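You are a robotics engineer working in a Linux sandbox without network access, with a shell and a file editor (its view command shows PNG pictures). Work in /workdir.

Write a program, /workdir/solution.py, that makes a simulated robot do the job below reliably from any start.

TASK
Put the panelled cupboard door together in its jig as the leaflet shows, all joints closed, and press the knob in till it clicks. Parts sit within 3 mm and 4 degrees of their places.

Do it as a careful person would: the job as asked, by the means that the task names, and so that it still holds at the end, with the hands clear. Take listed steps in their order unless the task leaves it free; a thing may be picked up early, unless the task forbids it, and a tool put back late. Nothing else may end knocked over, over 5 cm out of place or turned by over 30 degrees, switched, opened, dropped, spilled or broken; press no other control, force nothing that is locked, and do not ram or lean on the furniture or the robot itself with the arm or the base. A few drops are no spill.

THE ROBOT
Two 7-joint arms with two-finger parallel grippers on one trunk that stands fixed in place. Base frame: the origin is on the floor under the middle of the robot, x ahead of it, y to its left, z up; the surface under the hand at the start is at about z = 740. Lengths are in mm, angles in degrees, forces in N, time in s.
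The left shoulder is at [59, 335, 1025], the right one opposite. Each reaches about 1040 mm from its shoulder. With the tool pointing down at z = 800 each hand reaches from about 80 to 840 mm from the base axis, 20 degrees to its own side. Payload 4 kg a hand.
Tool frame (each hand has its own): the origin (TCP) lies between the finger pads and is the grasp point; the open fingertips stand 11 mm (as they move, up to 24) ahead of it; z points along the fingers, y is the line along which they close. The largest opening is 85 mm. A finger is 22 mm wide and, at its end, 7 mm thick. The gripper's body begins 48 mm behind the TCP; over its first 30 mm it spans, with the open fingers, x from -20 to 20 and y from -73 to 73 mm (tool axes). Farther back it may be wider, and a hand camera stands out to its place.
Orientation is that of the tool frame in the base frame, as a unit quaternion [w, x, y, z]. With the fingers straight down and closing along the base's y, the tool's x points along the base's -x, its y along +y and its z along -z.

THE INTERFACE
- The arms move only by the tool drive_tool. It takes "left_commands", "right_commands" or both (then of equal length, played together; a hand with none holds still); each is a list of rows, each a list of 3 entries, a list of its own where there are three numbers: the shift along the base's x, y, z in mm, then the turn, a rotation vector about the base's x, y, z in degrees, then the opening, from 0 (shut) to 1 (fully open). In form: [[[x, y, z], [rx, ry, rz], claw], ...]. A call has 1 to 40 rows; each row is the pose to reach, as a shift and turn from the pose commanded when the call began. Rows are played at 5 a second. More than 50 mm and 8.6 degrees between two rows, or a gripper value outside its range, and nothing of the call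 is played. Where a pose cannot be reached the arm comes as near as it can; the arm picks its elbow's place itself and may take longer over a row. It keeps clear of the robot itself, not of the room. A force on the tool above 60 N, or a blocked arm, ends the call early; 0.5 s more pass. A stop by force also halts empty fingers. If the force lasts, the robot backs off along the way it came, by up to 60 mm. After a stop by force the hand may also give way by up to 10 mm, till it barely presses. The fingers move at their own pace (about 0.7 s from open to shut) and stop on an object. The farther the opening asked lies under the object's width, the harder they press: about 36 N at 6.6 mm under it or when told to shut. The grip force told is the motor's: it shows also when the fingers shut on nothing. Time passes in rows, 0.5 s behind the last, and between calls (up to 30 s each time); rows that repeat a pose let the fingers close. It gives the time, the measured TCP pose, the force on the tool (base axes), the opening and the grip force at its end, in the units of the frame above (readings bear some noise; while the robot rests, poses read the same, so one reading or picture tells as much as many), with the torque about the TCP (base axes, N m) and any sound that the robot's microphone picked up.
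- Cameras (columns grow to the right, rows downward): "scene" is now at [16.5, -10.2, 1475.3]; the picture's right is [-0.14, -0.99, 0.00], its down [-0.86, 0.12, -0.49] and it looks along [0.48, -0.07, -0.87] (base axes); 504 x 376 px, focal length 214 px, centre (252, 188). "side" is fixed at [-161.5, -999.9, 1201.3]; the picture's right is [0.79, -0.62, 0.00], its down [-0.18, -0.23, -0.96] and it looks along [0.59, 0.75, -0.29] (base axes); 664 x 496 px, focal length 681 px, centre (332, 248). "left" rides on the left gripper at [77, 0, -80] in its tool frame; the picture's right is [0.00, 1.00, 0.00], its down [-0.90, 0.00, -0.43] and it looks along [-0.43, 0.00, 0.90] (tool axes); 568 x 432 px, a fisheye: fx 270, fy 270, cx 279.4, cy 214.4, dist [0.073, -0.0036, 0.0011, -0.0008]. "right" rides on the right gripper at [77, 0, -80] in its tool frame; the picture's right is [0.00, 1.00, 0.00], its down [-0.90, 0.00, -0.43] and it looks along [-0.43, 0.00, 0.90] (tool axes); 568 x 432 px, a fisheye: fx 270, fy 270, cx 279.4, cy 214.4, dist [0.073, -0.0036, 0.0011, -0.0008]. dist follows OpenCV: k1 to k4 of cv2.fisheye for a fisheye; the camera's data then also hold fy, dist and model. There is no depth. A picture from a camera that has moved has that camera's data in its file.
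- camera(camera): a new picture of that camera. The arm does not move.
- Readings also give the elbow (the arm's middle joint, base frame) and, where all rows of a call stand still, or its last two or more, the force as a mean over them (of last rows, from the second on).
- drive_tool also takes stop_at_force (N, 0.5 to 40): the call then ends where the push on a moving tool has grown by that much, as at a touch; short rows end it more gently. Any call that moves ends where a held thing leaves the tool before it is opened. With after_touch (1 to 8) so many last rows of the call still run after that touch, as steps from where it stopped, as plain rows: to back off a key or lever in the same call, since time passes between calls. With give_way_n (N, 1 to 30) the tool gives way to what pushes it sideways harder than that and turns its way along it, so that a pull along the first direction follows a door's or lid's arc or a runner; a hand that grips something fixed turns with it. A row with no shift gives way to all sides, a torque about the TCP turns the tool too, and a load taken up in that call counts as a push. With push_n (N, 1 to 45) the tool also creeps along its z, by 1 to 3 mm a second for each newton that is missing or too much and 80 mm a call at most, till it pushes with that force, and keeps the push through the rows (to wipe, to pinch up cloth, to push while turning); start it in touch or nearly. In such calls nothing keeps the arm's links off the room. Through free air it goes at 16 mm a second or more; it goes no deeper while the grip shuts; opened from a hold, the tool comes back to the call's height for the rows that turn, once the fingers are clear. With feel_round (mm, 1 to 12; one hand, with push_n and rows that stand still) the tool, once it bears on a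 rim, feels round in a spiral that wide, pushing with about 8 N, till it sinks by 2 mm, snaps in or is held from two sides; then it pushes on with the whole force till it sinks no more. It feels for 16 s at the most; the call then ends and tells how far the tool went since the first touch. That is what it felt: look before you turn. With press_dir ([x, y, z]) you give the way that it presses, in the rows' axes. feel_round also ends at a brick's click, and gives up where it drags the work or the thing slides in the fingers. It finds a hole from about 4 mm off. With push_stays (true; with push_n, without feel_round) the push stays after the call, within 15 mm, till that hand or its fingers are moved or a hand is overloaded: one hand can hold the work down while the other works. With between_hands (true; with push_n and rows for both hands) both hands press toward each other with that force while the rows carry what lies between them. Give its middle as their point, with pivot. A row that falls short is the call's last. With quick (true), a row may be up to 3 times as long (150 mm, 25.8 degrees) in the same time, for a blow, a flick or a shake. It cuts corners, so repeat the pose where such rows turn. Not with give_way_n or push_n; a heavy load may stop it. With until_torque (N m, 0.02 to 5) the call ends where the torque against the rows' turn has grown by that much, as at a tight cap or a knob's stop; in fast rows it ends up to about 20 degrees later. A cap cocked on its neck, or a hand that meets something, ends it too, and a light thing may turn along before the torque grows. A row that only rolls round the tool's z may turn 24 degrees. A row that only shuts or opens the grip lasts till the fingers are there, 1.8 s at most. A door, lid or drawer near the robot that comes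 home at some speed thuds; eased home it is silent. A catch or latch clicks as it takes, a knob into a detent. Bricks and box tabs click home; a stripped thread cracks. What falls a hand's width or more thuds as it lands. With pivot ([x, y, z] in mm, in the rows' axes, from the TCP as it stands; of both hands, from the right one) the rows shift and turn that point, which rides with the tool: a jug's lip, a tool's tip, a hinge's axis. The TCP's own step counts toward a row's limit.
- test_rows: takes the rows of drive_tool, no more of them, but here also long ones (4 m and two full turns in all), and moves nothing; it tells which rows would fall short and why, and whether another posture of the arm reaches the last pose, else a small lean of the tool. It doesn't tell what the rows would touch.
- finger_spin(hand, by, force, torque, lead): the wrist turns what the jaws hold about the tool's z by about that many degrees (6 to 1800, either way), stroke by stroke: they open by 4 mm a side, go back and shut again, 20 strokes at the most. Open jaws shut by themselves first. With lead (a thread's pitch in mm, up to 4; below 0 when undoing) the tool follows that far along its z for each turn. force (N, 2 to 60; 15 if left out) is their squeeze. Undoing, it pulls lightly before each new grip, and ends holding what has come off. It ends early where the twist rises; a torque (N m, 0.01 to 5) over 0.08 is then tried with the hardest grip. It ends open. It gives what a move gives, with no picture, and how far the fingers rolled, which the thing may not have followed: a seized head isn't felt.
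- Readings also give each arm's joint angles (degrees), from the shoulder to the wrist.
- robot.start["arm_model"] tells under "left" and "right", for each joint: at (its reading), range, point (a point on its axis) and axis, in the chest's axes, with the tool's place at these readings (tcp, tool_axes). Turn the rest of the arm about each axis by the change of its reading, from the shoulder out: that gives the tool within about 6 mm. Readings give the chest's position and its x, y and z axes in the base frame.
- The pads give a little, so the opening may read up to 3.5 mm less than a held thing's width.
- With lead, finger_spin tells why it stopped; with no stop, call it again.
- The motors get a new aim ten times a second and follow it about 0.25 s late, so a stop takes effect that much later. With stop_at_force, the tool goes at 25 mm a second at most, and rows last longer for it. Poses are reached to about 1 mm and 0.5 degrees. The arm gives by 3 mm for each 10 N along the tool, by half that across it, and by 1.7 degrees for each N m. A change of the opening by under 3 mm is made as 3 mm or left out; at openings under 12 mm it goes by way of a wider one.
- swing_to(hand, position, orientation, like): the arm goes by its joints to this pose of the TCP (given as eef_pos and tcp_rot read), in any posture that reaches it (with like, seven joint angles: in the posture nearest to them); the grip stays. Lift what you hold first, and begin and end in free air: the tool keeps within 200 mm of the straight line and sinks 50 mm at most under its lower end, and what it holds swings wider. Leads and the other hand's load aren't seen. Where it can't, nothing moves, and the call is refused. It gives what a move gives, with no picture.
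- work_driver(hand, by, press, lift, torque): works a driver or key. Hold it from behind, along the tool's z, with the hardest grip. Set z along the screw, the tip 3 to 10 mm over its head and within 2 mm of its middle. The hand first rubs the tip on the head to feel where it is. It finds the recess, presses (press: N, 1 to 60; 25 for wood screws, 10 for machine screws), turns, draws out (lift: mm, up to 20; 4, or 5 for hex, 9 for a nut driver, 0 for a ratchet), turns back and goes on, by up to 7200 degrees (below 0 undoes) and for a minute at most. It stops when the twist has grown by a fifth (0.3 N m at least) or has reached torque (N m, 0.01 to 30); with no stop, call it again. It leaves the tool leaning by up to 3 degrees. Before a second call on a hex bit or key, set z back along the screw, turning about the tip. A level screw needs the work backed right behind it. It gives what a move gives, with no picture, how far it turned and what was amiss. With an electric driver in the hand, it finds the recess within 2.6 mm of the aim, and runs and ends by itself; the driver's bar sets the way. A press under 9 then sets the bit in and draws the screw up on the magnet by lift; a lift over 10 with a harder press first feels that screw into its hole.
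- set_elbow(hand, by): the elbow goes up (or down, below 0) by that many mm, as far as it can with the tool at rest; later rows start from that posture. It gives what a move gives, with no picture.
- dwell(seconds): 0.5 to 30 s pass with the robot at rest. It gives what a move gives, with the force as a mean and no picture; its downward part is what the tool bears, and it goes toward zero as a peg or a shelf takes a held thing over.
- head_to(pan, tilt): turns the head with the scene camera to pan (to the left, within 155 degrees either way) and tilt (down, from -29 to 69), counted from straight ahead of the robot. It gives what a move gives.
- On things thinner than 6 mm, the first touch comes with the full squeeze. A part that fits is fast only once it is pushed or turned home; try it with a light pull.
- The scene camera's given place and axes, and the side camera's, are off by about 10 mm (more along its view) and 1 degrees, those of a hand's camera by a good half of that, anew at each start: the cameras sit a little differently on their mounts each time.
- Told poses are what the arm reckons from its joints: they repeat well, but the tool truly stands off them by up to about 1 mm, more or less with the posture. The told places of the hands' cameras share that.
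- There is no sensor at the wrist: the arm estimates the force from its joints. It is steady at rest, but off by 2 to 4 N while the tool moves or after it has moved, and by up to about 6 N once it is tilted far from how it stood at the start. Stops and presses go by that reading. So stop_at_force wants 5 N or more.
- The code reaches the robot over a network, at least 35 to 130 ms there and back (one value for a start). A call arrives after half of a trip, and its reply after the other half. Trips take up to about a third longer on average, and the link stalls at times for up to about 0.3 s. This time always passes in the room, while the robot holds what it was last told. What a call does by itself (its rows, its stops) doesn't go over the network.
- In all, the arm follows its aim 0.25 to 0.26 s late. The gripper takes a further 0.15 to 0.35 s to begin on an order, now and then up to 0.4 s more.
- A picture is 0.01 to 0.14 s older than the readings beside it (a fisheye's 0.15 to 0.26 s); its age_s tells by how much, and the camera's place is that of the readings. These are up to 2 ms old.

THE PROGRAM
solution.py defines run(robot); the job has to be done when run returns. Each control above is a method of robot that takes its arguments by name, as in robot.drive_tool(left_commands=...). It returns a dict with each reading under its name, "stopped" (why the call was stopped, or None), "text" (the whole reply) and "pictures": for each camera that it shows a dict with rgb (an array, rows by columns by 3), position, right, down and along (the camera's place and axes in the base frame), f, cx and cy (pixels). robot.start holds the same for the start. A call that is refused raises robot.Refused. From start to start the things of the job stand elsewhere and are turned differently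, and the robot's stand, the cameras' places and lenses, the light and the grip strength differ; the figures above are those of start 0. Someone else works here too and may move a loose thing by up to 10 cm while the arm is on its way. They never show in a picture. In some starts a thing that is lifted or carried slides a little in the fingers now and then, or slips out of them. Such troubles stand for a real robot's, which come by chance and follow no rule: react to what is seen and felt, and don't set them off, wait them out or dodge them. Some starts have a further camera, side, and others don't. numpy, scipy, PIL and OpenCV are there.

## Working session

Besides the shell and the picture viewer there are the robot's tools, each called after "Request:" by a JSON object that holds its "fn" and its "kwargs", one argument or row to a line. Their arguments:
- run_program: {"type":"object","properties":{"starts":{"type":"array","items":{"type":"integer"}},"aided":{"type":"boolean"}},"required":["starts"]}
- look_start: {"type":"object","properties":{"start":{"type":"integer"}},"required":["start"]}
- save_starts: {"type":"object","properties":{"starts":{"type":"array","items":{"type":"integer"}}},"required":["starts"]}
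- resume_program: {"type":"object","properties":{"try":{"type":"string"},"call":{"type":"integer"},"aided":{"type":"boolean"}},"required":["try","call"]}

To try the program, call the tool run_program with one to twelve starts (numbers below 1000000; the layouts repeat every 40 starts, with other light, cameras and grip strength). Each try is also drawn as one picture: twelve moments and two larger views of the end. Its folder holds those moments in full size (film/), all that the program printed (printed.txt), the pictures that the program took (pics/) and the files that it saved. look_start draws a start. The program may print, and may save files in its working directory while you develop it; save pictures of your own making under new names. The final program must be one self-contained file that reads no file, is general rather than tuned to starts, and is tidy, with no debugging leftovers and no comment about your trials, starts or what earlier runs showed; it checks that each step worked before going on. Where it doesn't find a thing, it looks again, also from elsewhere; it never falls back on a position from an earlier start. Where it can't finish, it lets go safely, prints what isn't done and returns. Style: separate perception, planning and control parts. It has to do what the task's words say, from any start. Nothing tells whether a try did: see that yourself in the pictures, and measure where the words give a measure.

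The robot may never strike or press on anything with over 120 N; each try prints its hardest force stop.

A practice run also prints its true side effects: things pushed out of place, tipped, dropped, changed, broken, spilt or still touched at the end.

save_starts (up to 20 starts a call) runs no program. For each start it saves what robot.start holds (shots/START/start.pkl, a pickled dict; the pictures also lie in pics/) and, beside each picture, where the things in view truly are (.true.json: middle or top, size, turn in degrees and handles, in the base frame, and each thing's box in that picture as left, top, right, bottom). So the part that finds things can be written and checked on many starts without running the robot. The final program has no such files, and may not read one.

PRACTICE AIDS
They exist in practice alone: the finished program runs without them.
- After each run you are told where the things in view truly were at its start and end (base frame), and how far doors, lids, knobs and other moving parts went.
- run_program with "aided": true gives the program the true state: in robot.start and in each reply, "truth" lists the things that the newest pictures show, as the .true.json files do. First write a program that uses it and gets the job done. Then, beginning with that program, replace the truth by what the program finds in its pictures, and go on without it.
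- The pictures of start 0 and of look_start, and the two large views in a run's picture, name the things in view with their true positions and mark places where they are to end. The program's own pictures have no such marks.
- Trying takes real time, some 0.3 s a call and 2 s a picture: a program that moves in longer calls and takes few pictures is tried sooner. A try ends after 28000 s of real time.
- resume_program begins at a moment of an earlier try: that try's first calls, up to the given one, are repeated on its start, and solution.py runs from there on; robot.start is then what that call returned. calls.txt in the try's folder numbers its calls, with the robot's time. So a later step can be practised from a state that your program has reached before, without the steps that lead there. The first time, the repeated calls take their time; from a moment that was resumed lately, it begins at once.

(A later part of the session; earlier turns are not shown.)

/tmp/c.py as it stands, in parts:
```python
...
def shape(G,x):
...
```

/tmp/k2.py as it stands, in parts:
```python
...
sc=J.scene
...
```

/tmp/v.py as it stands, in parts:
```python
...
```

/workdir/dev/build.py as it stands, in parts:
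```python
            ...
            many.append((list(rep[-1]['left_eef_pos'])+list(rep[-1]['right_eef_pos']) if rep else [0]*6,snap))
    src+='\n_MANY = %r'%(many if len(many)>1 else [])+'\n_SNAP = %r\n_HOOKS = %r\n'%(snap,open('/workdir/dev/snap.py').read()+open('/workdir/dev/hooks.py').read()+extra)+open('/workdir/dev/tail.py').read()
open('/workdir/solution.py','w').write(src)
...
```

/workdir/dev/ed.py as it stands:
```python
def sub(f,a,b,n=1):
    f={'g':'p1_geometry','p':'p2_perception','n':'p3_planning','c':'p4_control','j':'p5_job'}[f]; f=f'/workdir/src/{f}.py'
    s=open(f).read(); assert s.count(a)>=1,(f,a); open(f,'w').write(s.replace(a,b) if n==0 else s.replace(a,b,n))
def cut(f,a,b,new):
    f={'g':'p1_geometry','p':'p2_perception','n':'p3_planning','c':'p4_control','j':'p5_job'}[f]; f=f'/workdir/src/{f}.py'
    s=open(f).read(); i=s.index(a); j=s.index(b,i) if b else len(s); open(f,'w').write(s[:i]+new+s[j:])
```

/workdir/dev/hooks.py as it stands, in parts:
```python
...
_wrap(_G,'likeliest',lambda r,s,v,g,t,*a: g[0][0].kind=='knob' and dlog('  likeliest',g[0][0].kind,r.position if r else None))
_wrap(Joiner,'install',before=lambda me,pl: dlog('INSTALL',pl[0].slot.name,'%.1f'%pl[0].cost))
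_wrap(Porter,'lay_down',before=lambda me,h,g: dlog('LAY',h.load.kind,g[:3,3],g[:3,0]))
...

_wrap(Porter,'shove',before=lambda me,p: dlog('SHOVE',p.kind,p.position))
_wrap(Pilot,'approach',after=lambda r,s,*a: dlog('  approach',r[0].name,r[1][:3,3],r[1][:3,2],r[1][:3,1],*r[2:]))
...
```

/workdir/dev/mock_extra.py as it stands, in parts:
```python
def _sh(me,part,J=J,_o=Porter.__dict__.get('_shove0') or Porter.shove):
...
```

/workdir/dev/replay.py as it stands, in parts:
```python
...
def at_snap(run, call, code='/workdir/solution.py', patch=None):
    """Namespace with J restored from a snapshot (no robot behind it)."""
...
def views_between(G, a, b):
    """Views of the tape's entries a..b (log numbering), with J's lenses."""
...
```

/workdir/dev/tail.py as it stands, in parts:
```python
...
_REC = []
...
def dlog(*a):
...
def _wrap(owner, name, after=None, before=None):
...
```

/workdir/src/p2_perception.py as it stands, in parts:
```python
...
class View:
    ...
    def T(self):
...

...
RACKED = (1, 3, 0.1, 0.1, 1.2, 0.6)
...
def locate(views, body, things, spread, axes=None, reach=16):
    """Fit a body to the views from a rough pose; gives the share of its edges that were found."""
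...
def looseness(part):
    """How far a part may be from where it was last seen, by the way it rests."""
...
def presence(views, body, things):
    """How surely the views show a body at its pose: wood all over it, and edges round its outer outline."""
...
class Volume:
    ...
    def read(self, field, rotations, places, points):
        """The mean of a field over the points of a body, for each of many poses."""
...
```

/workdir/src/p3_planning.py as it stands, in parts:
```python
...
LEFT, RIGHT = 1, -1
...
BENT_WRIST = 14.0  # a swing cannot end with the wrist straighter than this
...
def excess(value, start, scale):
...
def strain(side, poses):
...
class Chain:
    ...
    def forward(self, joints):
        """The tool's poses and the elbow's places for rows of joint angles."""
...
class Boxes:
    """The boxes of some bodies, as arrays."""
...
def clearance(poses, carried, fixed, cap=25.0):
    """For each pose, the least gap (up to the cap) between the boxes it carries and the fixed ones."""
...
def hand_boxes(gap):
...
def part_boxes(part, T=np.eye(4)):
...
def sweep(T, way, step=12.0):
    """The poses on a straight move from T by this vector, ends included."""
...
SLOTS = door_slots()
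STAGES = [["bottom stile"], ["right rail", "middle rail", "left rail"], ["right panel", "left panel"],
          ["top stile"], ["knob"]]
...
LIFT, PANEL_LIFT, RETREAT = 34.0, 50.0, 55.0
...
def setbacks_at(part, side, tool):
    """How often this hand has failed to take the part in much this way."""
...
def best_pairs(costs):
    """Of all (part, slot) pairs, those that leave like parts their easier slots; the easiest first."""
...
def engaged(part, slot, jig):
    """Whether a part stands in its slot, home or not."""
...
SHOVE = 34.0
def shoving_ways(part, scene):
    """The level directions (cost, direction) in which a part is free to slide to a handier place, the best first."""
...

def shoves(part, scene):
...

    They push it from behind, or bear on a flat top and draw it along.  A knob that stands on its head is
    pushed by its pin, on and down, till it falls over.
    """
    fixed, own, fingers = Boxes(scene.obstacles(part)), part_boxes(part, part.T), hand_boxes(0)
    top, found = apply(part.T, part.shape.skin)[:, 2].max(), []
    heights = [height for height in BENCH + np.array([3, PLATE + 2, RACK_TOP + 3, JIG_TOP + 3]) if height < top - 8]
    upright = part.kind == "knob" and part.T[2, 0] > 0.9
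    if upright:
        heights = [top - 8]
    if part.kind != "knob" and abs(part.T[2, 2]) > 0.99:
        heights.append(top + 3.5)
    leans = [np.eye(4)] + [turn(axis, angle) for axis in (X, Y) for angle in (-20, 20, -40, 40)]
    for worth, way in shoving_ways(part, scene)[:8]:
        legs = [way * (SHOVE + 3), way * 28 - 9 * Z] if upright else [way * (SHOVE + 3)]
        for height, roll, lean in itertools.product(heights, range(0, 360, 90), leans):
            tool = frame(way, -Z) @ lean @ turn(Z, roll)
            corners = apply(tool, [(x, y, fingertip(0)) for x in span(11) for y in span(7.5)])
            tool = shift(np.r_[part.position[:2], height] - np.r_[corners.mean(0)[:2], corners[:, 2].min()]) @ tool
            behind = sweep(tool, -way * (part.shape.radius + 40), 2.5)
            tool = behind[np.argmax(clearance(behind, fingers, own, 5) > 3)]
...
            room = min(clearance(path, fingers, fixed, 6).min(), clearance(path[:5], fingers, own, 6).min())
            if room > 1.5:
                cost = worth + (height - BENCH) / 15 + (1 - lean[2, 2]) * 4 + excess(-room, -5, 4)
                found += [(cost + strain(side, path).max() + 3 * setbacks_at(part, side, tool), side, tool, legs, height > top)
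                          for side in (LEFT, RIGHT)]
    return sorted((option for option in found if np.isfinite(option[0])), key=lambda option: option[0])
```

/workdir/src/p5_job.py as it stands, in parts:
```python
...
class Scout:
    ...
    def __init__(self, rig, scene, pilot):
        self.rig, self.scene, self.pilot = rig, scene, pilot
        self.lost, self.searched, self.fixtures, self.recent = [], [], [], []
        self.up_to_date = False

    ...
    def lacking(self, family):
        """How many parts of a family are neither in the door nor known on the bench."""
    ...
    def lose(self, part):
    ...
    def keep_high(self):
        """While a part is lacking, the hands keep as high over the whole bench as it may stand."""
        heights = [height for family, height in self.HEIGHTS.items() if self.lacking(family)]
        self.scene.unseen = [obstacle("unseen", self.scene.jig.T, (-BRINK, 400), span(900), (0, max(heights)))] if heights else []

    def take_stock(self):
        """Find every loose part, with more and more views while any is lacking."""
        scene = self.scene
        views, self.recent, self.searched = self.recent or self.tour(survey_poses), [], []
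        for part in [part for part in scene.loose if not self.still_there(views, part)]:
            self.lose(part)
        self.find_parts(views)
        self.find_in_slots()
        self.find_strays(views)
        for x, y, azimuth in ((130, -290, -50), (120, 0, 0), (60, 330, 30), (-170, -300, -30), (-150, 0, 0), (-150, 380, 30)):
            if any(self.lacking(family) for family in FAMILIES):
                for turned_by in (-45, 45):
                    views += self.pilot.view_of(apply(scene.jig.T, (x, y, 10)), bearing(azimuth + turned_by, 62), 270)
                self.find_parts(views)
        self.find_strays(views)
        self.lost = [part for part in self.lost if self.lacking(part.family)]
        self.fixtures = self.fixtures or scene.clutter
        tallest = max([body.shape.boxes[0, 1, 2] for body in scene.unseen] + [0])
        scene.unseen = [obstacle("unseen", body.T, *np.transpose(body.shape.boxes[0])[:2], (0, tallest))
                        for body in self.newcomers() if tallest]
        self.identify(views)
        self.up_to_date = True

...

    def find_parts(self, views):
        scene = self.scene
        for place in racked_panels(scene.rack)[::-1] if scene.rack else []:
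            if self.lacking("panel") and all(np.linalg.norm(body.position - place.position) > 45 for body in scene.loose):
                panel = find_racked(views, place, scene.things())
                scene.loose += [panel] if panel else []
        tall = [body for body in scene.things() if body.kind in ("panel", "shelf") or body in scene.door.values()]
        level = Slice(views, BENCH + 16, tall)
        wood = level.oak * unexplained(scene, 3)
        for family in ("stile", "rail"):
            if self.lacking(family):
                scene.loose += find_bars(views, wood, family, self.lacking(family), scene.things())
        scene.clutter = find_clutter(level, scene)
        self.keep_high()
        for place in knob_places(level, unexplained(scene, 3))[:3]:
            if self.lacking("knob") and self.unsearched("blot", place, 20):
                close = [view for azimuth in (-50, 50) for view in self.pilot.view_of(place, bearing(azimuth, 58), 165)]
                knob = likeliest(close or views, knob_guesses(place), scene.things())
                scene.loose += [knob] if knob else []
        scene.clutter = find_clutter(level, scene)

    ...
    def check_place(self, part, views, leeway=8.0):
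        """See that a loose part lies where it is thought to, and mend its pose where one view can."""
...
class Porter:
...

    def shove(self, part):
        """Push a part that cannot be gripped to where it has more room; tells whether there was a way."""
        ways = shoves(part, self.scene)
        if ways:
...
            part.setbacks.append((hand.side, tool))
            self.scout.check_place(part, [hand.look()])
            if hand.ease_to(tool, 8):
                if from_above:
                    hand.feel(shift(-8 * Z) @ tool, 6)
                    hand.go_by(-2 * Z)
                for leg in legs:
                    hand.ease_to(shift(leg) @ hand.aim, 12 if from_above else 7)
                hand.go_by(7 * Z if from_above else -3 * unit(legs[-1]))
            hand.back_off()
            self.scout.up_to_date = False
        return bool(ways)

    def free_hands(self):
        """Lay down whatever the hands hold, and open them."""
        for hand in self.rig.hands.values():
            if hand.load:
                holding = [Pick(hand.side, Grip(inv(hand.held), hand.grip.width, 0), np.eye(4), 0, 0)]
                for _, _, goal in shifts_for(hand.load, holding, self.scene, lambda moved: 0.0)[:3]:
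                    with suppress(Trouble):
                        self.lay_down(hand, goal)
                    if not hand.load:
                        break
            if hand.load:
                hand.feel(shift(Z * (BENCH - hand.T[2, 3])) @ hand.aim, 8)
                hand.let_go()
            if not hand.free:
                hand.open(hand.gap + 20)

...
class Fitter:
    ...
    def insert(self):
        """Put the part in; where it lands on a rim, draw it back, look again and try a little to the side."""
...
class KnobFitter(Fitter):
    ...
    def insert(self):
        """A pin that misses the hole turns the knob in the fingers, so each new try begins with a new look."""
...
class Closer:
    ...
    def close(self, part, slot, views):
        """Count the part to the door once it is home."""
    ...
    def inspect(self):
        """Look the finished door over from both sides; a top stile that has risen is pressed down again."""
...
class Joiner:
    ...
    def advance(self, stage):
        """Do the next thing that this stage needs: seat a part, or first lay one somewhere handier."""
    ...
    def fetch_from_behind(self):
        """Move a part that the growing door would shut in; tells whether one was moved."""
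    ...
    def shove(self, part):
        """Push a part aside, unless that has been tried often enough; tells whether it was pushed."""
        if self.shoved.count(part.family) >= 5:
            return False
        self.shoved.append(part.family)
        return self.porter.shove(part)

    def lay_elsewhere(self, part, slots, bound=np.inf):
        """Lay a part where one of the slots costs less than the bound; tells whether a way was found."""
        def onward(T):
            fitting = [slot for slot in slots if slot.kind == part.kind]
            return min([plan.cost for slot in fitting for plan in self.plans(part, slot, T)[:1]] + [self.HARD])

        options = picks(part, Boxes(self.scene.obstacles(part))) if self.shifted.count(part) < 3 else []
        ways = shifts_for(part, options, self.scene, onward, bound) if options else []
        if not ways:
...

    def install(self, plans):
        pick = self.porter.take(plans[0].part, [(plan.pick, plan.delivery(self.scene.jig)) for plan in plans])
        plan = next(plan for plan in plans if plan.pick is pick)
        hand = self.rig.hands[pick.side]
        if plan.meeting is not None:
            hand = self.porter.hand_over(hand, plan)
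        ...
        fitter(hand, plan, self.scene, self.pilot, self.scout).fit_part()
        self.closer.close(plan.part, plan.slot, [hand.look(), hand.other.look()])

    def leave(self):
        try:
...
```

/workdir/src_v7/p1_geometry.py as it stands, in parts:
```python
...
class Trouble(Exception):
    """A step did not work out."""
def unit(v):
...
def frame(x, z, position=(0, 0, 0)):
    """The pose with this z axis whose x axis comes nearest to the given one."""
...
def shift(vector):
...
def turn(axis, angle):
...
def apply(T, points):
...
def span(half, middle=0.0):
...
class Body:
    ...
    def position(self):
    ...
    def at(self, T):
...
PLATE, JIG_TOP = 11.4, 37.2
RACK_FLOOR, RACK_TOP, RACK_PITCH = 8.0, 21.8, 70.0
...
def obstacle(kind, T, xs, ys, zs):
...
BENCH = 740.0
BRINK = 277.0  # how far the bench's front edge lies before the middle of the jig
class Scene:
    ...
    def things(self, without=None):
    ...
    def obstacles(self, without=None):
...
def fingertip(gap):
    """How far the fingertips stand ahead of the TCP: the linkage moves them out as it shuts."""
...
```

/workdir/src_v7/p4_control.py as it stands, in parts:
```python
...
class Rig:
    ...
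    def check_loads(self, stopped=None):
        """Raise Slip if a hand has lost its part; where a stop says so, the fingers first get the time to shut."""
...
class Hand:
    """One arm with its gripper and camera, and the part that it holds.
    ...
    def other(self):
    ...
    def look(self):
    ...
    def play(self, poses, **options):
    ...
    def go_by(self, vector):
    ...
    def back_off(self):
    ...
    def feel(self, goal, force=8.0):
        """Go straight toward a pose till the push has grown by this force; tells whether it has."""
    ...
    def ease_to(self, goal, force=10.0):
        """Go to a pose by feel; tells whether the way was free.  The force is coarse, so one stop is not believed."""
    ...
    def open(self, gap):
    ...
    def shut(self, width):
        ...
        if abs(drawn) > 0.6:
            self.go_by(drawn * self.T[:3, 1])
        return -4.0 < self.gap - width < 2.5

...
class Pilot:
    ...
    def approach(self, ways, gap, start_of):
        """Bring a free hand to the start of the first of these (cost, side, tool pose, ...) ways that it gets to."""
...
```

```bash
cd /workdir && cat dev/replay.py; cat /tmp/d.py; grep -n "^def presence" -A22 src/p2_perception.py;  grep -n "^def looseness" -B8 -A14 src/p2_perception.py; grep -n "^def locate" -A16 src/p2_perception.py; grep -n "^class Scene" -A26 src/*.py | cut -d- -f3-
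```

```text
"""replay(run_dir, upto) -> namespace, joiner : replays a tape through the run's own solution.py"""
import pickle, os, sys
class Stop(BaseException): pass
class Player:
    class Refused(Exception): pass
    def __init__(s, start, tape, upto): s.start, s.tape, s.upto, s.n = start, tape, upto, 0
    def __getattr__(s, name):
        def f(**kw):
            if s.n >= s.upto or s.n >= len(s.tape): raise Stop()
            nm, k, rep = s.tape[s.n]; s.n += 1
            if nm != name: raise RuntimeError(f'tape diverged at {s.n}: {nm} vs {name}')
            if isinstance(rep, tuple): raise s.Refused(rep[1])
            return rep
        return f
def replay(run, upto=10**9, code=None, patch=None):
    os.environ['REPLAY'] = '1'
    G = {'__name__': 'sol'}
    exec(compile(open(code or f'/workdir/runs/{run}/solution.py').read(), 'sol', 'exec'), G)
    for line in open('/workdir/dev/dbg.py').read().split('\n')[:0]: pass
    exec('\n'.join(l for l in open('/workdir/dev/dbg.py').read().split('\n') if not l.startswith('for _f in')), G)
    if patch: exec(patch, G)
    start, tape = pickle.load(open(f'/workdir/runs/{run}/tape.pkl', 'rb'))
    rec = G['_Rec'](Player(start, tape, upto)); J = G['Joiner'](rec)
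    G['J'] = J; G['TAPE'] = tape
    try: J.work()
    except Stop: pass
    except G['Trouble'] as e: print('trouble', e)
    return G
import functools
@functools.lru_cache(maxsize=1)
def _tape(run): return pickle.load(open(f'/workdir/runs/{run}/tape.pkl', 'rb'))
def at_snap(run, call, code='/workdir/solution.py', patch=None):
    """Namespace with J restored from a snapshot (no robot behind it)."""
    os.environ['REPLAY'] = '1'
    G = {'__name__': 'sol'}
    exec(compile(open(code).read(), 'sol', 'exec'), G)
    exec('\n'.join(l for l in open('/workdir/dev/dbg.py').read().split('\n') if not l.startswith('for _f in')), G)
    if patch: exec(patch, G)
    start, tape = _tape(run); st, snaps = pickle.load(open(f'/workdir/runs/{run}/snaps.pkl', 'rb'))
    real = [i for i, t in enumerate(tape) if not isinstance(t[2], tuple)]
    J = G['Joiner'](Player(st, tape, 0)); G['_restore'](J.rig, J.scene, snaps[call]); k = real[call-1]
    J.rig.read(next(t[2] for t in tape[k::-1] if isinstance(t[2], dict) and 'left_eef_pos' in t[2]))
    G['J'], G['TAPE'], G['K'] = J, tape, k+1
    return G
def views_between(G, a, b):
    """Views of the tape's entries a..b (log numbering), with J's lenses."""
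    J, out = G['J'], []
    keep = {s: (h.load, h.held) for s, h in J.rig.hands.items()}
    for n, (nm, k, rep) in enumerate(G['TAPE'][:b], 1):
        if isinstance(rep, tuple): continue
        if 'left_eef_pos' in rep and n >= a - 3: J.rig.read(rep)
        if nm == 'camera' and n >= a:
            h = J.rig.hands[1 if k['camera'] == 'left' else -1]
            v = G['View'](rep['pictures'][k['camera']], h.lens, h.bodies(own_view=True) + h.other.bodies()); v.n = n; out.append(v)
    return out
import sys,pickle,glob,os,time; sys.path.insert(0,'/workdir/dev')
from replay import *
R,k,a,b,px,py,nl=sys.argv[1],*map(int,sys.argv[2:8])
G=at_snap(R,k); globals().update(G); sc=J.scene; V=views_between(G,a,b)
pan=[p for p in sc.loose if p.kind=='panel']; sc.loose=[p for p in sc.loose if p.kind!='panel']
for p in racked_panels(sc.rack):
    m=locate(V,p,sc.things(),RACKED); s=presence(nearest_views(V,p,sc.things()),p,sc.things()); print('racked',round(m,2),round(s,2),p.position)
    if nl and s>0.5: sc.loose.append(p)
place=np.array([px,py,765.]); things=sc.things(); kind='panel'; shape=SHAPES[kind]
views = nearest_views(V, Body(kind, shift(np.r_[place[:2], BENCH + 40])), things, 12)
t=time.time(); guesses = Volume(views, place, shape.radius + 85, things + sc.clutter, False).poses(shape); print(time.time()-t)
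res=[]
for score,T in guesses:
    t=time.time(); b=Body(kind,T); ms=[]
    for sp in (4,2.5): m=locate(views,b,things,(sp,)*3+(sp*80/shape.radius,)*3,reach=24); ms.append(round(m,2))
    print(ms,round(time.time()-t,1),end=' '); s=presence(nearest_views(views,b,things),b,things)
    print('%.2f %.2f %.2f'%(score,m,s),b.position,b.T[2,:3]); res.append((s+score,b))
b=max(res,key=lambda r:r[0])[1]
sheet('/tmp/o.png',[overlay(v,[b],things,sc=2,pad=30,gain=1.2) for v in nearest_views(views,b,things,6)],1400)
453:def presence(views, body, things):
454-    """How surely the views show a body at its pose: wood all over it, and edges round its outer outline."""
455-    others, filled, rimmed = [thing for thing in things if thing is not body], [], []
456-    for view in nearest_views(views, body, things):
457-        colours, eye = view.colours(), view.T[:3, 3]
458-        edges = Edges(view, colours, body, things, 4)
459-        inner = apply(body.T, body.shape.core)
460-        inner = inner[view.sees(inner, others)]
461-        if len(edges.points) and len(inner):
462-            outer = edges.outline & ~hidden(3 * edges.points - 2 * eye, eye, body, -0.7)
463-            slack = np.maximum(1.3, 1.1 * np.linalg.norm(edges.gradient, axis=1))
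464-            rimmed.append(np.column_stack([np.abs(edges.peaks()[0]).min(1) < slack, edges.weight])[outer])
465-            filled.append(warmth(lookup(colours, view.project(inner))) > 0.12)
466-    if not filled:
467-        return 0.0
468-    found, weights = np.concatenate(rimmed).T
469-    return float(found @ weights / (weights.sum() + 3) * np.concatenate(filled).mean() ** 3)
470-
471-
472-def likeliest(views, guesses, things, least=SURE):
473-    """Of several (body, spread, handicap) guesses, the body that fits best, if any does."""
474-    scored = [(locate(views, body, things, spread), handicap, body) for body, spread, handicap in guesses]
475-    scored = [(match - handicap, body) for match, handicap, body in scored if match > least]
436-    views = nearest_views(views, body, things)
437-    free = Free(body, spread, axes)
438-    if reach:
439-        search(views, free, things, reach)
440-    fit(views, [free], things)
441-    return free.match if free.count > 20 else 0.0
442-
443-
444:def looseness(part):
445-    """How far a part may be from where it was last seen, by the way it rests."""
446-    if part.kind == "knob":
447-        return 2, 2, 0.3, 2, 2, 5
448-    if np.abs(part.T[2, :3]).max() < 0.999:
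449-        return (2,) * 6
450-    return RACKED if part.kind == "panel" and abs(part.T[2, 2]) < 0.5 else FLAT
451-
452-
453-def presence(views, body, things):
454-    """How surely the views show a body at its pose: wood all over it, and edges round its outer outline."""
455-    others, filled, rimmed = [thing for thing in things if thing is not body], [], []
456-    for view in nearest_views(views, body, things):
457-        colours, eye = view.colours(), view.T[:3, 3]
458-        edges = Edges(view, colours, body, things, 4)
434:def locate(views, body, things, spread, axes=None, reach=16):
435-    """Fit a body to the views from a rough pose; gives the share of its edges that were found."""
436-    views = nearest_views(views, body, things)
437-    free = Free(body, spread, axes)
438-    if reach:
439-        search(views, free, things, reach)
440-    fit(views, [free], things)
441-    return free.match if free.count > 20 else 0.0
442-
443-
444-def looseness(part):
445-    """How far a part may be from where it was last seen, by the way it rests."""
446-    if part.kind == "knob":
447-        return 2, 2, 0.3, 2, 2, 5
448-    if np.abs(part.T[2, :3]).max() < 0.999:
449-        return (2,) * 6
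450-    return RACKED if part.kind == "panel" and abs(part.T[2, 2]) < 0.5 else FLAT
src/p1_geometry.py:304:class Scene:
    """What stands where: the jig, things and unseen spaces to keep clear of, loose parts, and the door so far."""

    def __init__(self):
        self.jig = self.rack = None
        self.furniture, self.clutter, self.unseen, self.loose, self.door = [], [], [], [], {}
        self.bench = obstacle("bench", shift(Z * BENCH), (0, 1400), span(1400), (-200, 0))

    def standing(self):
        return [body for body in (self.jig, self.rack) if body] + self.furniture + list(self.door.values())

    def things(self, without=None):
        return self.standing() + [body for body in self.loose if body is not without]

    def obstacles(self, without=None):
        return [self.bench] + self.clutter + self.unseen + self.things(without)


FULL_GAP = 85.0
CAMERA = frame(Y, (-0.43, 0, 0.90), (77, 0, -80))
DOWN = frame(-X, -Z)


def fingertip(gap):
    """How far the fingertips stand ahead of the TCP: the linkage moves them out as it shuts."""
    return np.sqrt(57.5 ** 2 - (gap / 2 - 5.5) ** 2) - 33.0
```

```bash
cd /workdir && python dev/build.py >/dev/null; grep -n "^PRESENT" src/p2*; cat > /tmp/dr.py <<'E'
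import sys,re,os; os.environ['OMP_NUM_THREADS']='1'; sys.path.insert(0,'/workdir/dev')
from replay import *
import replay as RP
for R in sys.argv[1:]:
    L=open(f'/workdir/runs/{R}/log.txt').read().split('\n')
    for i,l in enumerate(L):
        if 'TROUBLE' in l and ('slipped' in l or 'made out' in l):
            m=[re.match(r'\[ *(\d+)\]   snap (\d+)',x) for x in L[i:]]; m=[x for x in m if x]
            if len(m)<2: continue
            a,k,b=int(m[0][1]),int(m[0][2]),int(m[1][1])
            G=at_snap(R,k); sc=G['J'].scene
            if 'top stile' in sc.door or len(sc.door)<2: continue
            V=views_between(G,a,min(b,a+32)); out=[]
            for name,body in sc.door.items():
                if 'rail' in name:
                    body.T=sc.jig.T@G['SLOTS'][name].T
                    others=sc.things(); others.remove(body); twin=body.at(body.T)
                    mt=G['locate'](V,twin,others,(0.7,0.7,0.3,0.5,0.5,0.7),reach=0)
                    out.append('%s %.2f %.2f %.1f'%(name[:3],mt,G['presence'](V,twin,others),G['distance'](twin.T,body.T)[0]))
            print(R,a,len(V),l[14:30],out,flush=True)
E
(python /tmp/dr.py 029_start146 029_start142 029_start127 029_start130 029_start139 029_start124 > /tmp/a.txt 2>&1 &) ; python /tmp/dr.py 029_start133 029_start129 029_start126 029_start121 029_start137 028_start85 028_start74 028_start78; sleep 20; cat /tmp/a.txt
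```

```text
423:PRESENT = {"stile": 0.7, "rail": 0.7, "panel": 0.6, "knob": 0.6}
029_start133 371 7 the panel slippe ['rig 0.92 0.96 0.5', 'mid 0.94 0.97 0.3', 'lef 0.89 0.95 0.2']
029_start129 445 7 the panel slippe ['lef 0.77 0.71 0.3', 'rig 0.86 0.95 0.3', 'mid 0.91 0.92 0.4']
029_start129 785 7 the drilled stil ['lef 0.88 0.92 0.3', 'rig 0.85 0.93 0.3', 'mid 0.87 0.91 0.5']
029_start129 843 8 the drilled stil ['lef 0.92 0.97 0.4', 'rig 0.86 0.96 0.3', 'mid 0.87 0.92 0.5']
029_start129 891 8 the drilled stil ['lef 0.90 0.95 0.3', 'rig 0.85 0.95 0.2', 'mid 0.85 0.90 0.3']
029_start121 352 7 the end rail sli ['mid 0.94 0.94 0.5', 'rig 0.93 0.96 0.7']
029_start121 482 7 the panel slippe ['mid 0.95 0.95 0.5', 'rig 0.91 0.96 0.7', 'lef 0.93 0.98 0.2']
029_start137 364 8 the end rail sli ['mid 0.87 0.94 0.5']
028_start85 256 8 the end rail sli ['mid 0.88 0.93 0.7']
028_start78 214 8 the middle rail  ['rig 0.93 0.98 0.8']
029_start146 326 9 the end rail sli ['rig 0.91 0.97 0.7', 'mid 0.90 0.94 0.6']
029_start146 420 6 the panel slippe ['rig 0.89 0.94 0.4', 'mid 0.35 0.30 0.8', 'lef 0.89 0.94 1.0']
029_start142 357 7 the panel cannot ['lef 0.83 0.92 0.5', 'mid 0.78 0.88 0.8', 'rig 0.34 0.33 0.8']
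029_start127 390 7 the panel slippe ['mid 0.82 0.90 0.4', 'rig 0.95 0.97 0.4', 'lef 0.94 0.95 0.5']
029_start130 332 7 the panel slippe ['mid 0.81 0.95 0.5', 'rig 0.88 0.94 0.4', 'lef 0.86 0.93 0.6']
029_start139 309 5 the panel slippe ['rig 0.92 0.98 0.6', 'mid 0.90 0.97 0.8', 'lef 0.89 0.91 0.1']
029_start124 434 7 the panel slippe ['mid 0.84 0.93 0.5', 'rig 0.78 0.79 0.5', 'lef 0.92 0.95 0.6']
```

```bash
cd /workdir && cat /tmp/k2.py; cat > /tmp/k3.py <<'E'
import sys; sys.path.insert(0,'/workdir/dev')
from replay import *
G=at_snap('029_start146',528); globals().update(G); sc=J.scene
p=[b for b in sc.loose if b.kind=='panel'][0]; print(p.T)
for b in sc.obstacles(p): 
    c=clearance(p.T,part_boxes(p),Boxes([b]))[0]
    if c<24: print(b.kind,b.position,round(c,1))
print(shoving_ways(p,sc))
E
python /tmp/k3.py; python /tmp/v.py 029_start146 440 486 2
```

```text
import sys; sys.path.insert(0,'/workdir/dev')
from replay import *
G=at_snap(sys.argv[1],int(sys.argv[2])); globals().update(G)
sc=J.scene
for p in sc.loose:
    if p.kind.endswith(sys.argv[3]):
        o=picks(p,Boxes(sc.obstacles(p))); print(p.kind,p.position,p.T[:3,0],p.T[:3,2],len(o),[(round(x.cost,1),x.grip.width,x.side,x.tool(p)[:3,2].round(2)) for x in o[:3]])
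        for s in J.open_slots():
            if s.kind==p.kind: print(s.name,[round(x.cost,1) for x in J.plans(p,s)[:2]],[round(x.cost,1) for x in J.plans(p,s,passing=True)[:2]])
        print('shifts',[(round(c,1),g[:3,3]) for c,_,g in shifts_for(p,o,sc,lambda T:0)[:2]] if o else None)
        print('ways',[(round(c,1),w) for c,w in shoving_ways(p,sc)[:4]]); print('shoves',len(shoves(p,sc)))
print([(b.kind,b.position.round(),b.shape.boxes[0,1].round()) for b in sc.clutter+sc.unseen])
for p in sc.loose:
    if p.kind.endswith(sys.argv[3]):
        for c,side,tool,way,up in shoves(p,sc)[:5]: print(up,round(c,1),side,tool[:3,3].round(),tool[:3,2].round(2),tool[:3,0].round(2),way.round(2))
[[  -0.84    0.2     0.51  776.5 ]
 [  -0.17   -0.98    0.1  -164.45]
 [   0.52   -0.01    0.86  770.18]
 [   0.      0.      0.      1.  ]]
bench [  0.   0. 740.] -0.1
jig [718.55 -90.29 740.  ] 0.8
plain stile [718.6  -90.2  769.42] 1.4
end rail [ 718.56 -221.97  842.35] 7.9
middle rail [717.24 -89.97 842.4 ] 4.6
panel [ 718.52 -156.29  841.9 ] -3.1
[(np.float64(5.7511092100315935), array([1., 0., 0.])), (np.float64(5.8487156970579495), array([0.94, 0.34, 0.  ])), (np.float64(5.93376810792167), array([ 0.94, -0.34,  0.  ])), (np.float64(6.331385285509167), array([0.77, 0.64, 0.  ])), (np.float64(6.535400143813865), array([ 0.77, -0.64,  0.  ])), (np.float64(7.0165366420971), array([0.5 , 0.87, 0.  ])), (np.float64(7.046748245662762), array([ 0.5 , -0.87,  0.  ])), (np.float64(7.698083249282636), array([ 0.17, -0.98,  0.  ]))]
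```

View /tmp/o.png

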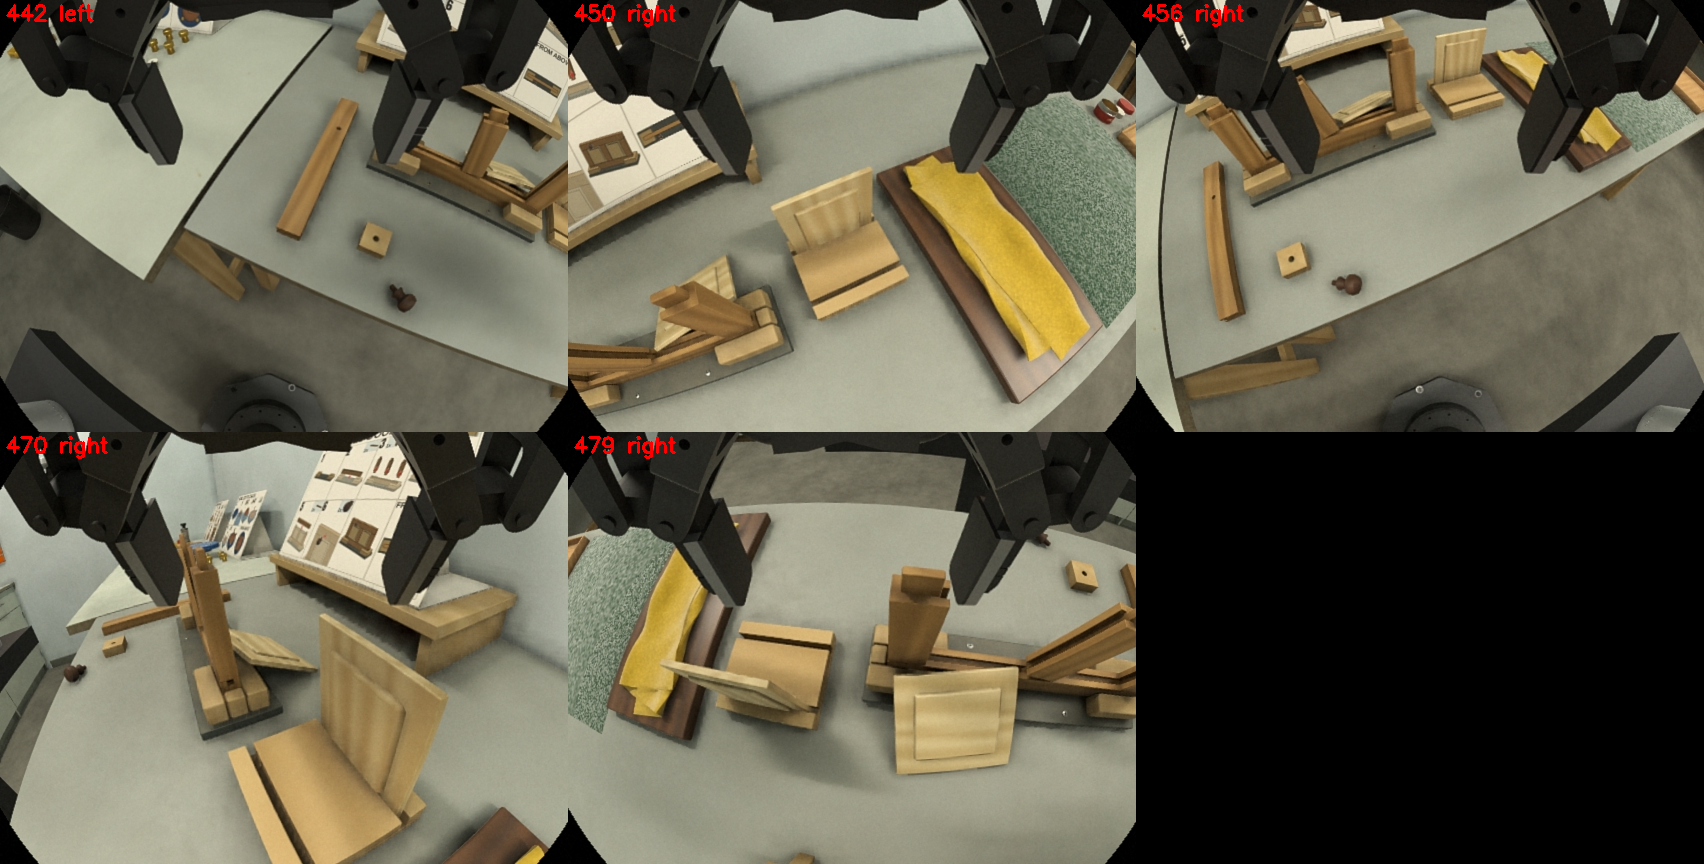

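```bash
cd /workdir && sed -n '/^class Joiner/,/def fetch_from_behind/p' src/p5_job.py; cat dev/snap.py
```

```text
class Joiner:
    """Puts the door together, stage by stage."""

    ATTEMPTS = 7
    EASY, HARD = 5.0, 12.0

    def __init__(self, robot):
        self.rig, self.scene = Rig(robot), Scene()
        self.pilot = Pilot(self.rig, self.scene)
        self.scout = Scout(self.rig, self.scene, self.pilot)
        self.porter = Porter(self.rig, self.scene, self.pilot, self.scout)
        self.closer = Closer(self.rig, self.scene, self.pilot, self.scout)
        self.shifted, self.shoved = [], []

    def work(self):
        self.scout.get_bearings()
        for stage in STAGES:
            failures = 0
            while self.open_slots(stage):
                try:
                    if not self.scout.up_to_date:
                        self.porter.free_hands()
                        self.scout.take_stock()
                    self.advance(stage)
                except Trouble as trouble:
                    failures += 0.5 if isinstance(trouble, Astray) else 1
                    if failures >= self.ATTEMPTS:
                        raise
                    print(f"Looking again, since {trouble}.")
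                    self.scout.up_to_date = False
                    if isinstance(trouble, Astray):
                        self.scout.lose(trouble.part)
        self.closer.inspect()

    def open_slots(self, names=tuple(SLOTS)):
        return [SLOTS[name] for name in names if name not in self.scene.door]

    def built_before(self, slot):
        """The parts, not yet there, that will stand in the jig when this slot's turn comes."""
        earlier = itertools.takewhile(lambda stage: slot.name not in stage, STAGES)
        return [Body(s.kind, self.scene.jig.T @ s.T) for stage in earlier for s in self.open_slots(stage)]

    def plans(self, part, slot, T=None, passing=False):
        """Plans for a part and a slot; with T, as they would be if the part lay there."""
        fixed = Boxes(self.scene.obstacles(part) + self.built_before(slot))
        return plans_for(part if T is None else part.at(T), slot, self.scene.jig.T @ slot.T, fixed, passing)

    def advance(self, stage):
        """Do the next thing that this stage needs: seat a part, or first lay one somewhere handier."""
        scene, slots = self.scene, self.open_slots(stage)
        pairs = [(part, slot) for slot in slots for part in scene.loose if part.kind == slot.kind]
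        for part, slot in pairs:
            if engaged(part, slot, scene.jig):
                return self.closer.close(part, slot, [])
        if stage is STAGES[1] and self.fetch_from_behind():
            return
        plans = {pair: self.plans(*pair) for pair in pairs}
        costs = {pair: min([plan.cost for plan in plans[pair]] + [self.HARD]) for pair in pairs}
        chosen = best_pairs(costs)
        for part, slot in chosen:
            if costs[part, slot] < self.EASY + 2 * self.shifted.count(part):
                return self.install(plans[part, slot])
            if part.kind != "panel" and self.lay_elsewhere(part, [slot], costs[part, slot] - 1.5):
                return
        for part, slot in chosen:
            options = self.plans(part, slot, passing=True)
            if options:
                return self.install(options)
        needed = [part for part in scene.loose if slots[0].kind.endswith(part.family)]
        neighbours = [other for other in scene.loose for part in needed
                      if other not in needed and clearance(part.T, part_boxes(part), Boxes([other]))[0] < 22]
        if not (any(self.lay_elsewhere(part, []) for part in needed + neighbours) or any(map(self.shove, needed))):
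            raise Trouble(f"no {slots[0].kind} can be {'taken' if needed else 'found'}")

    def fetch_from_behind(self):
def _snapshot(J):
    sc = J.scene
    B = lambda b: b and (b.kind, b.T.tolist(), None if b.kind in SHAPES else b.shape.boxes.tolist())
    return dict(jig=B(sc.jig), rack=B(sc.rack), furniture=[B(b) for b in sc.furniture], clutter=[B(b) for b in sc.clutter],
                loose=[B(b) for b in sc.loose], door={n: B(b) for n, b in sc.door.items()},
                fresh=J.scout.up_to_date, lost=[B(b) for b in J.scout.lost], fixtures=[B(b) for b in J.scout.fixtures],
                hands={s: (h.lens.mount.tolist(), h.lens.gains.tolist(), h.claw, h.aim.tolist()) for s, h in J.rig.hands.items()})
def _restore(rig, sc, S):
    B = lambda b: b and Body(b[0], np.array(b[1]), b[2] and Shape([block(*zip(*x)) for x in b[2]], has_edges=False))
    sc.jig, sc.rack = B(S['jig']), B(S['rack'])
    for k in ('furniture', 'clutter', 'loose'): setattr(sc, k, [B(b) for b in S[k]])
    sc.door = {n: B(b) for n, b in S['door'].items()}
    for s, (m, g, c, a) in S['hands'].items():
        h = rig.hands[s]; h.lens.mount, h.lens.gains, h.claw, h.aim = np.array(m), np.array(g, np.float32), c, np.array(a)
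def _restore_scout(me, S):
    B = lambda b: b and Body(b[0], np.array(b[1]), b[2] and Shape([block(*zip(*x)) for x in b[2]], has_edges=False))
    if 'lost' in S: me.lost, me.fixtures = [B(b) for b in S['lost']], [B(b) for b in S['fixtures']]
    if not me.up_to_date: me.keep_high()
```

```bash
cd /workdir && python - <<'E'
import sys; sys.path.insert(0,'dev')
from ed import *
sub('c',"""            self.go_by(drawn * self.T[:3, 1])
""","""            self.play([shift(drawn * self.T[:3, 1]) @ self.aim])
""")
# rails struck by a falling part
sub('j',"self.lost, self.searched, self.fixtures, self.recent = [], [], [], []","self.lost, self.searched, self.fixtures, self.recent, self.struck = [], [], [], [], []")
sub('j',"""        self.scene.unseen = [obstacle("unseen", self.scene.jig.T, (-BRINK, 400), span(900), (0, max(heights)))] if heights else []
""","""        bench = [obstacle("unseen", self.scene.jig.T, (-BRINK, 400), span(900), (0, max(heights)))] if heights else []
        self.scene.unseen = bench + (self.struck if self.lacking("rail") else [])
""")
sub('j',"""            self.lose(part)
        self.find_parts(views)
""","""            self.lose(part)
        self.check_rails(views)
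        self.find_parts(views)
""")
sub('j',"""    def find_parts(self, views):
""","""    def check_rails(self, views):
        \"\"\"A falling part may have struck a rail that stands free; one that has left its seat counts as lost.\"\"\"
        scene, self.struck = self.scene, []
        for name in [name for name in STAGES[1] if name in scene.door and "top stile" not in scene.door]:
            rail = scene.door.pop(name)
            twin = rail.at(scene.jig.T @ SLOTS[name].T)
            locate(views, twin, scene.things(), (0.7, 0.7, 0.3, 0.5, 0.5, 0.7), reach=0)
            if presence(views, twin, scene.things()) > 0.5:
                scene.door[name] = rail
            else:
                self.lost.insert(0, rail)
                self.struck.append(obstacle("unseen", shift(rail.position), span(30), span(100), span(75)))
        self.keep_high()

    def find_parts(self, views):
""")
cut('j',"""        for stage in STAGES:
            failures = 0
""","    def built_before","""        failures = Counter()
        while self.open_slots():
            try:
                if not self.scout.up_to_date:
                    self.porter.free_hands()
                    self.scout.take_stock()
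                self.advance()
            except Trouble as trouble:
                stage = tuple(self.stage())
                failures[stage] += 0.5 if isinstance(trouble, Astray) else 1
                if failures[stage] >= self.ATTEMPTS:
                    raise
                print(f"Looking again, since {trouble}.")
                self.scout.up_to_date = False
                if isinstance(trouble, Astray):
                    self.scout.lose(trouble.part)
        self.closer.inspect()

    def open_slots(self, names=tuple(SLOTS)):
        return [SLOTS[name] for name in names if name not in self.scene.door]

    def stage(self):
        return next(stage for stage in STAGES if self.open_slots(stage))

""")
cut('j',"    def advance(self, stage):","    def fetch_from_behind",'''    def advance(self):
        """Do the next thing that the stage needs; a panel that has fallen against the door comes first."""
        scene, slots = self.scene, self.open_slots(self.stage())
        needed = [part for part in scene.loose if slots[0].kind.endswith(part.family)]
        for part, slot in itertools.product(needed, slots):
            if part.kind == slot.kind and engaged(part, slot, scene.jig):
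                return self.closer.close(part, slot, [])
        if self.stage() is STAGES[1] and self.fetch_from_behind():
            return
        fallen = [part for part in needed if part.kind == "panel" and looseness(part) is not RACKED
                  and clearance(part.T, part_boxes(part), Boxes([scene.jig]), 60)[0] < 60]
        if not (self.serve(fallen, slots) or self.serve(needed, slots)):
            raise Trouble(f"no {slots[0].kind} can be {'taken' if needed else 'found'}")

    def serve(self, parts, slots):
        """Seat one of the parts, or first move it or its neighbour somewhere handier; tells whether there was a way."""
        plans = {(part, slot): self.plans(part, slot) for slot in slots for part in parts if part.kind == slot.kind}
        costs = {pair: min([plan.cost for plan in plans[pair]] + [self.HARD]) for pair in plans}
        chosen = best_pairs(costs)
        for part, slot in chosen:
            if costs[part, slot] < self.EASY + 2 * self.shifted.count(part):
                return self.install(plans[part, slot])
            if part.kind != "panel" and self.lay_elsewhere(part, [slot], costs[part, slot] - 1.5):
                return True
        if any(self.install(self.plans(part, slot, passing=True)) for part, slot in chosen):
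            return True
        neighbours = [other for other in self.scene.loose for part in parts
                      if other.family != part.family and clearance(part.T, part_boxes(part), Boxes([other]))[0] < 22]
        return any(self.lay_elsewhere(part, []) for part in parts + neighbours) or any(map(self.shove, parts))

''')
cut('j',"        if self.shoved.count(part.family) >= 5:","    def lay_elsewhere",'''        ways = shoves(part, self.scene) if self.shoved.count(part.family) < 5 else []
        if ways:
            self.shoved.append(part.family)
            self.porter.shove(part, ways)
        return bool(ways)

''')
sub('j',"""    def install(self, plans):
""","""    def install(self, plans):
        \"\"\"Seat a part by the first of these plans that a hand can begin; tells whether there were any.\"\"\"
        if not plans:
            return False
""")
sub('j',"""        self.closer.close(plan.part, plan.slot, [hand.look(), hand.other.look()])
""","""        self.closer.close(plan.part, plan.slot, [hand.look(), hand.other.look()])
        return True
""")
cut('j',"    def shove(self, part):\n        \"\"\"Push a part that cannot","    def free_hands",'''    def shove(self, part, ways):
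        """Push a part that cannot be gripped to where it has more room."""
        hand, tool, legs, from_above = self.pilot.approach(ways, 1.0, lambda T: T @ shift(-Z * RETREAT))
        part.setbacks.append((hand.side, tool))
        self.scout.check_place(part, [hand.look()])
        if hand.ease_to(tool, 8):
            if from_above:
                hand.feel(shift(-10 * Z) @ tool, 6)
                hand.play([shift(-2 * Z) @ hand.aim])
            for leg in legs:
                hand.ease_to(shift(leg) @ hand.aim, 12 if from_above else 7)
            hand.go_by(9 * Z if from_above else -3 * unit(legs[-1]))
        hand.back_off()
        self.scout.up_to_date = False

''')
cut('n',"def shoves(part, scene):",None,'''def shoves(part, scene):
    """Ways (cost, side, tool pose, moves, from above) to slide a part with the shut fingertips, the best first.

    They push it from behind, or bear on its face and draw it along.  A knob that stands on its head is
    pushed by its pin, on and down, till it falls over.
    """
    fixed, own, fingers = Boxes(scene.obstacles(part)), part_boxes(part, part.T), hand_boxes(0)
    top, found = apply(part.T, part.shape.skin)[:, 2].max(), []
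    touches = [(height, False) for height in BENCH + np.array([3, PLATE + 2, RACK_TOP + 3, JIG_TOP + 3]) if height < top - 8]
    upright = part.kind == "knob" and part.T[2, 0] > 0.9
    if upright:
        touches = [(top - 8, False)]
    if part.kind != "knob" and abs(part.T[2, 2]) > 0.75:
        touches.append((part.position[2], True))
    leans = [np.eye(4)] + [turn(axis, angle) for axis in (X, Y) for angle in (-20, 20, -40, 40)]
    for worth, way in shoving_ways(part, scene)[:8]:
        legs = [way * (SHOVE + 3), way * 28 - 9 * Z] if upright else [way * (SHOVE + 3)]
        for (height, from_above), roll, lean in itertools.product(touches, range(0, 360, 90), leans):
            tool = frame(way, -Z) @ lean @ turn(Z, roll)
            corners = apply(tool, [(x, y, fingertip(0)) for x in span(11) for y in span(7.5)])
            tool = shift(np.r_[part.position[:2], height] - np.r_[corners.mean(0)[:2], corners[:, 2].min()]) @ tool
            away = sweep(tool, (Z if from_above else -way) * (part.shape.radius + 40), 2.0)
            tool = away[np.argmax(clearance(away, fingers, own, 5) > 3)]
            path = np.concatenate([sweep(tool, -tool[:3, 2] * RETREAT, 14), sweep(tool, sum(legs), 14)])
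            room = min(clearance(path, fingers, fixed, 6).min(), clearance(path[:5], fingers, own, 6).min())
            if room > 1.5:
                cost = worth + (height - BENCH) / 15 + 0.7 * from_above + (1 - lean[2, 2]) * 4 + excess(-room, -5, 4)
                found += [(cost + strain(side, path).max() + 3 * setbacks_at(part, side, tool), side, tool, legs, from_above)
                          for side in (LEFT, RIGHT)]
    return sorted((option for option in found if np.isfinite(option[0])), key=lambda option: option[0])
''')
s=open('dev/hooks.py').read()
s=s.replace("before=lambda me,pl: dlog('INSTALL'","before=lambda me,pl: pl and dlog('INSTALL'").replace("_wrap(Porter,'shove',before=lambda me,p:","_wrap(Porter,'shove',before=lambda me,p,w:")
s+="_wrap(Scout,'check_rails',after=lambda r,s,me,v: me.struck and dlog('STRUCK',[b.position for b in me.struck]))\n"
open('dev/hooks.py','w').write(s)
E
sed -n 1,25p src/p1_geometry.py; grep -n "advance\|shove" dev/*.py
```

```text
"""Assemble the panelled cupboard door in its jig and press the knob in.

Sections: geometry and models, perception, planning, control, the job.
Lengths are in mm, angles in degrees, forces in N.  Poses are 4 x 4 matrices.
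"""
import itertools
from contextlib import suppress
from functools import lru_cache

import cv2
import numpy as np
from scipy import ndimage
from scipy.spatial import ConvexHull
from scipy.spatial.transform import Rotation

# =============================================================================
# Geometry and models
# =============================================================================

X, Y, Z = np.eye(3)


class Trouble(Exception):
    """A step did not work out."""

dev/hooks.py:28:_wrap(Porter,'shove',before=lambda me,p,w: dlog('SHOVE',p.kind,p.position))
dev/mock_extra.py:1:def _sh(me,part,J=J,_o=Porter.__dict__.get('_shove0') or Porter.shove):
dev/mock_extra.py:2:    w=shoves(part,me.scene); r=_o(me,part)
dev/mock_extra.py:5:if not hasattr(Porter,'_shove0'): Porter._shove0=Porter.shove
dev/mock_extra.py:6:Porter.shove=_sh
dev/tail.py:48:    _wrap(Joiner, 'advance', before=_snap); _wrap(Scout, 'take_stock', before=_snap)
```

```bash
cd /workdir && cat dev/mock_extra.py; python - <<'E'
import sys; sys.path.insert(0,'dev')
from ed import *
sub('g',"from contextlib import suppress","from collections import Counter\nfrom contextlib import suppress")
s=open('dev/mock_extra.py').read()
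s=s.replace("def _sh(me,part,J=J","def _sh(me,part,w,J=J").replace("w=shoves(part,me.scene); r=_o(me,part)","r=_o(me,part,w)")
open('dev/mock_extra.py','w').write(s)
E
cat > dev/drops2.py <<'E'
_DR={'n':{}, 'rng':None, 'left':None}
_ODDS={'panel':0.7,'knob':0.35,'stile':0.25,'rail':0.15}
_MOST={'panel':2,'knob':1,'stile':1,'rail':1}
def _arm(pick,st,me,part,ways):
    if _DR['rng'] is None: _DR['rng']=np.random.default_rng(int(abs(sum(_REC[0].first['right_eef_pos'])*1000+_REC[0].first['left_eef_pos'][0]*77)))
    rng=_DR['rng']; fam=part.family; _DR['left']=None
    if _DR['n'].get(fam,0)<_MOST[fam] and rng.random()<_ODDS[fam] and getattr(part,'fresh',True): _DR['left']=rng.uniform(15,220)
_wrap(Porter,'take',after=_arm)
_swing0=Hand.swing
def _swing(h,goal,posture):
    if h.load is not None and _DR['left'] is not None and h.other.load is None:
        qs=np.linspace(h.joints,posture,21); Ts=h.chain.forward(qs)[0]
        far=np.r_[0,np.cumsum(np.linalg.norm(np.diff(Ts[:,:3,3],axis=0),axis=1))]
        ok=np.flatnonzero((far>=_DR['left'])&(np.abs(qs[:,5])>BENT_WRIST+1))
        if len(ok) and _swing0(h,Ts[ok[0]],qs[ok[0]]):
            part=h.load; _DR['left']=None; _DR['n'][part.family]=_DR['n'].get(part.family,0)+1
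            dlog('DROP',part.kind,part.position)
            h.load=None; h.claw=min(1.0,(h.gap+5)/85); h.play([h.aim]*4); h.claw=0.0; h.play([h.aim]*6); h.load=part
            h.rig.check_loads()
        else: _DR['left']=max(_DR['left']-far[-1],1)
    return _swing0(h,goal,posture)
Hand.swing=_swing
E
python dev/build.py && time python dev/mock.py "[0,28,12]" 2>&1 | tail; python /tmp/k2.py 029_start146 485 panel
```

```text
def _sh(me,part,J=J,_o=Porter.__dict__.get('_shove0') or Porter.shove):
    w=shoves(part,me.scene); r=_o(me,part)
    if r: part.T=shift(w[0][3]*SHOVE*0.8)@part.T
    return r
if not hasattr(Porter,'_shove0'): Porter._shove0=Porter.shove
Porter.shove=_sh
3059 lines
0 clock 596 swings 96 cpu 23 lays ['knob'] hand 2 noway 4 nopost 0 costs ['2.5', '0.0', '0.5', '0.9', '0.0', '0.1', '2.2', '0.0'] [] 
28 clock 341 swings 53 cpu 26 lays ['knob'] hand 1 noway 3 nopost 0 costs ['2.0', '0.3', '1.6'] ['TROUBLE no middle rail can be taken '] FAIL no middle rail can be taken
12 clock 643 swings 107 cpu 27 lays ['knob'] hand 2 noway 5 nopost 0 costs ['2.5', '0.4', '0.6', '1.2', '0.0', '0.0', '2.5', '0.0'] [] 
panel [ 783.05 -364.43  808.49] [-0. -1.  0.] [-1.  0. -0.] 123 [(np.float64(1.3), 14.0, -1, array([ 0.02, -0.21, -0.98])), (np.float64(1.3), 14.0, -1, array([ 0.02, -0.21, -0.98])), (np.float64(1.3), 14.0, -1, array([ 0.02, -0.21, -0.98]))]
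right panel [np.float64(2.1), np.float64(2.1)] [np.float64(2.1), np.float64(2.1)]
left panel [np.float64(3.7), np.float64(3.7)] [np.float64(3.7), np.float64(3.7)]
shifts [(np.float64(6.8), array([ 528.55, -195.29,  747.  ])), (np.float64(6.8), array([ 528.55, -195.29,  747.  ]))]
ways []
shoves 0
panel [ 776.5  -164.45  770.18] [-0.84 -0.17  0.52] [0.51 0.1  0.86] 0 []
right panel [] []
left panel [] []
shifts None
ways [(np.float64(6.2), array([1., 0., 0.])), (np.float64(6.3), array([0.94, 0.34, 0.  ])), (np.float64(6.4), array([ 0.94, -0.34,  0.  ])), (np.float64(7.0), array([ 0.77, -0.64,  0.  ]))]
shoves 0
[('clutter', array([ 677., -546.,  740.]), array([ 85., 176.,  24.])), ('clutter', array([545.,  30., 740.]), array([21., 22., 24.])), ('clutter', array([ 597., -470.,  740.]), array([18.,  9., 24.])), ('clutter', array([ 975., -196.,  740.]), array([25.,  4., 24.]))]
real	1m19.145s
user	1m17.761s
sys	0m0.981s
```

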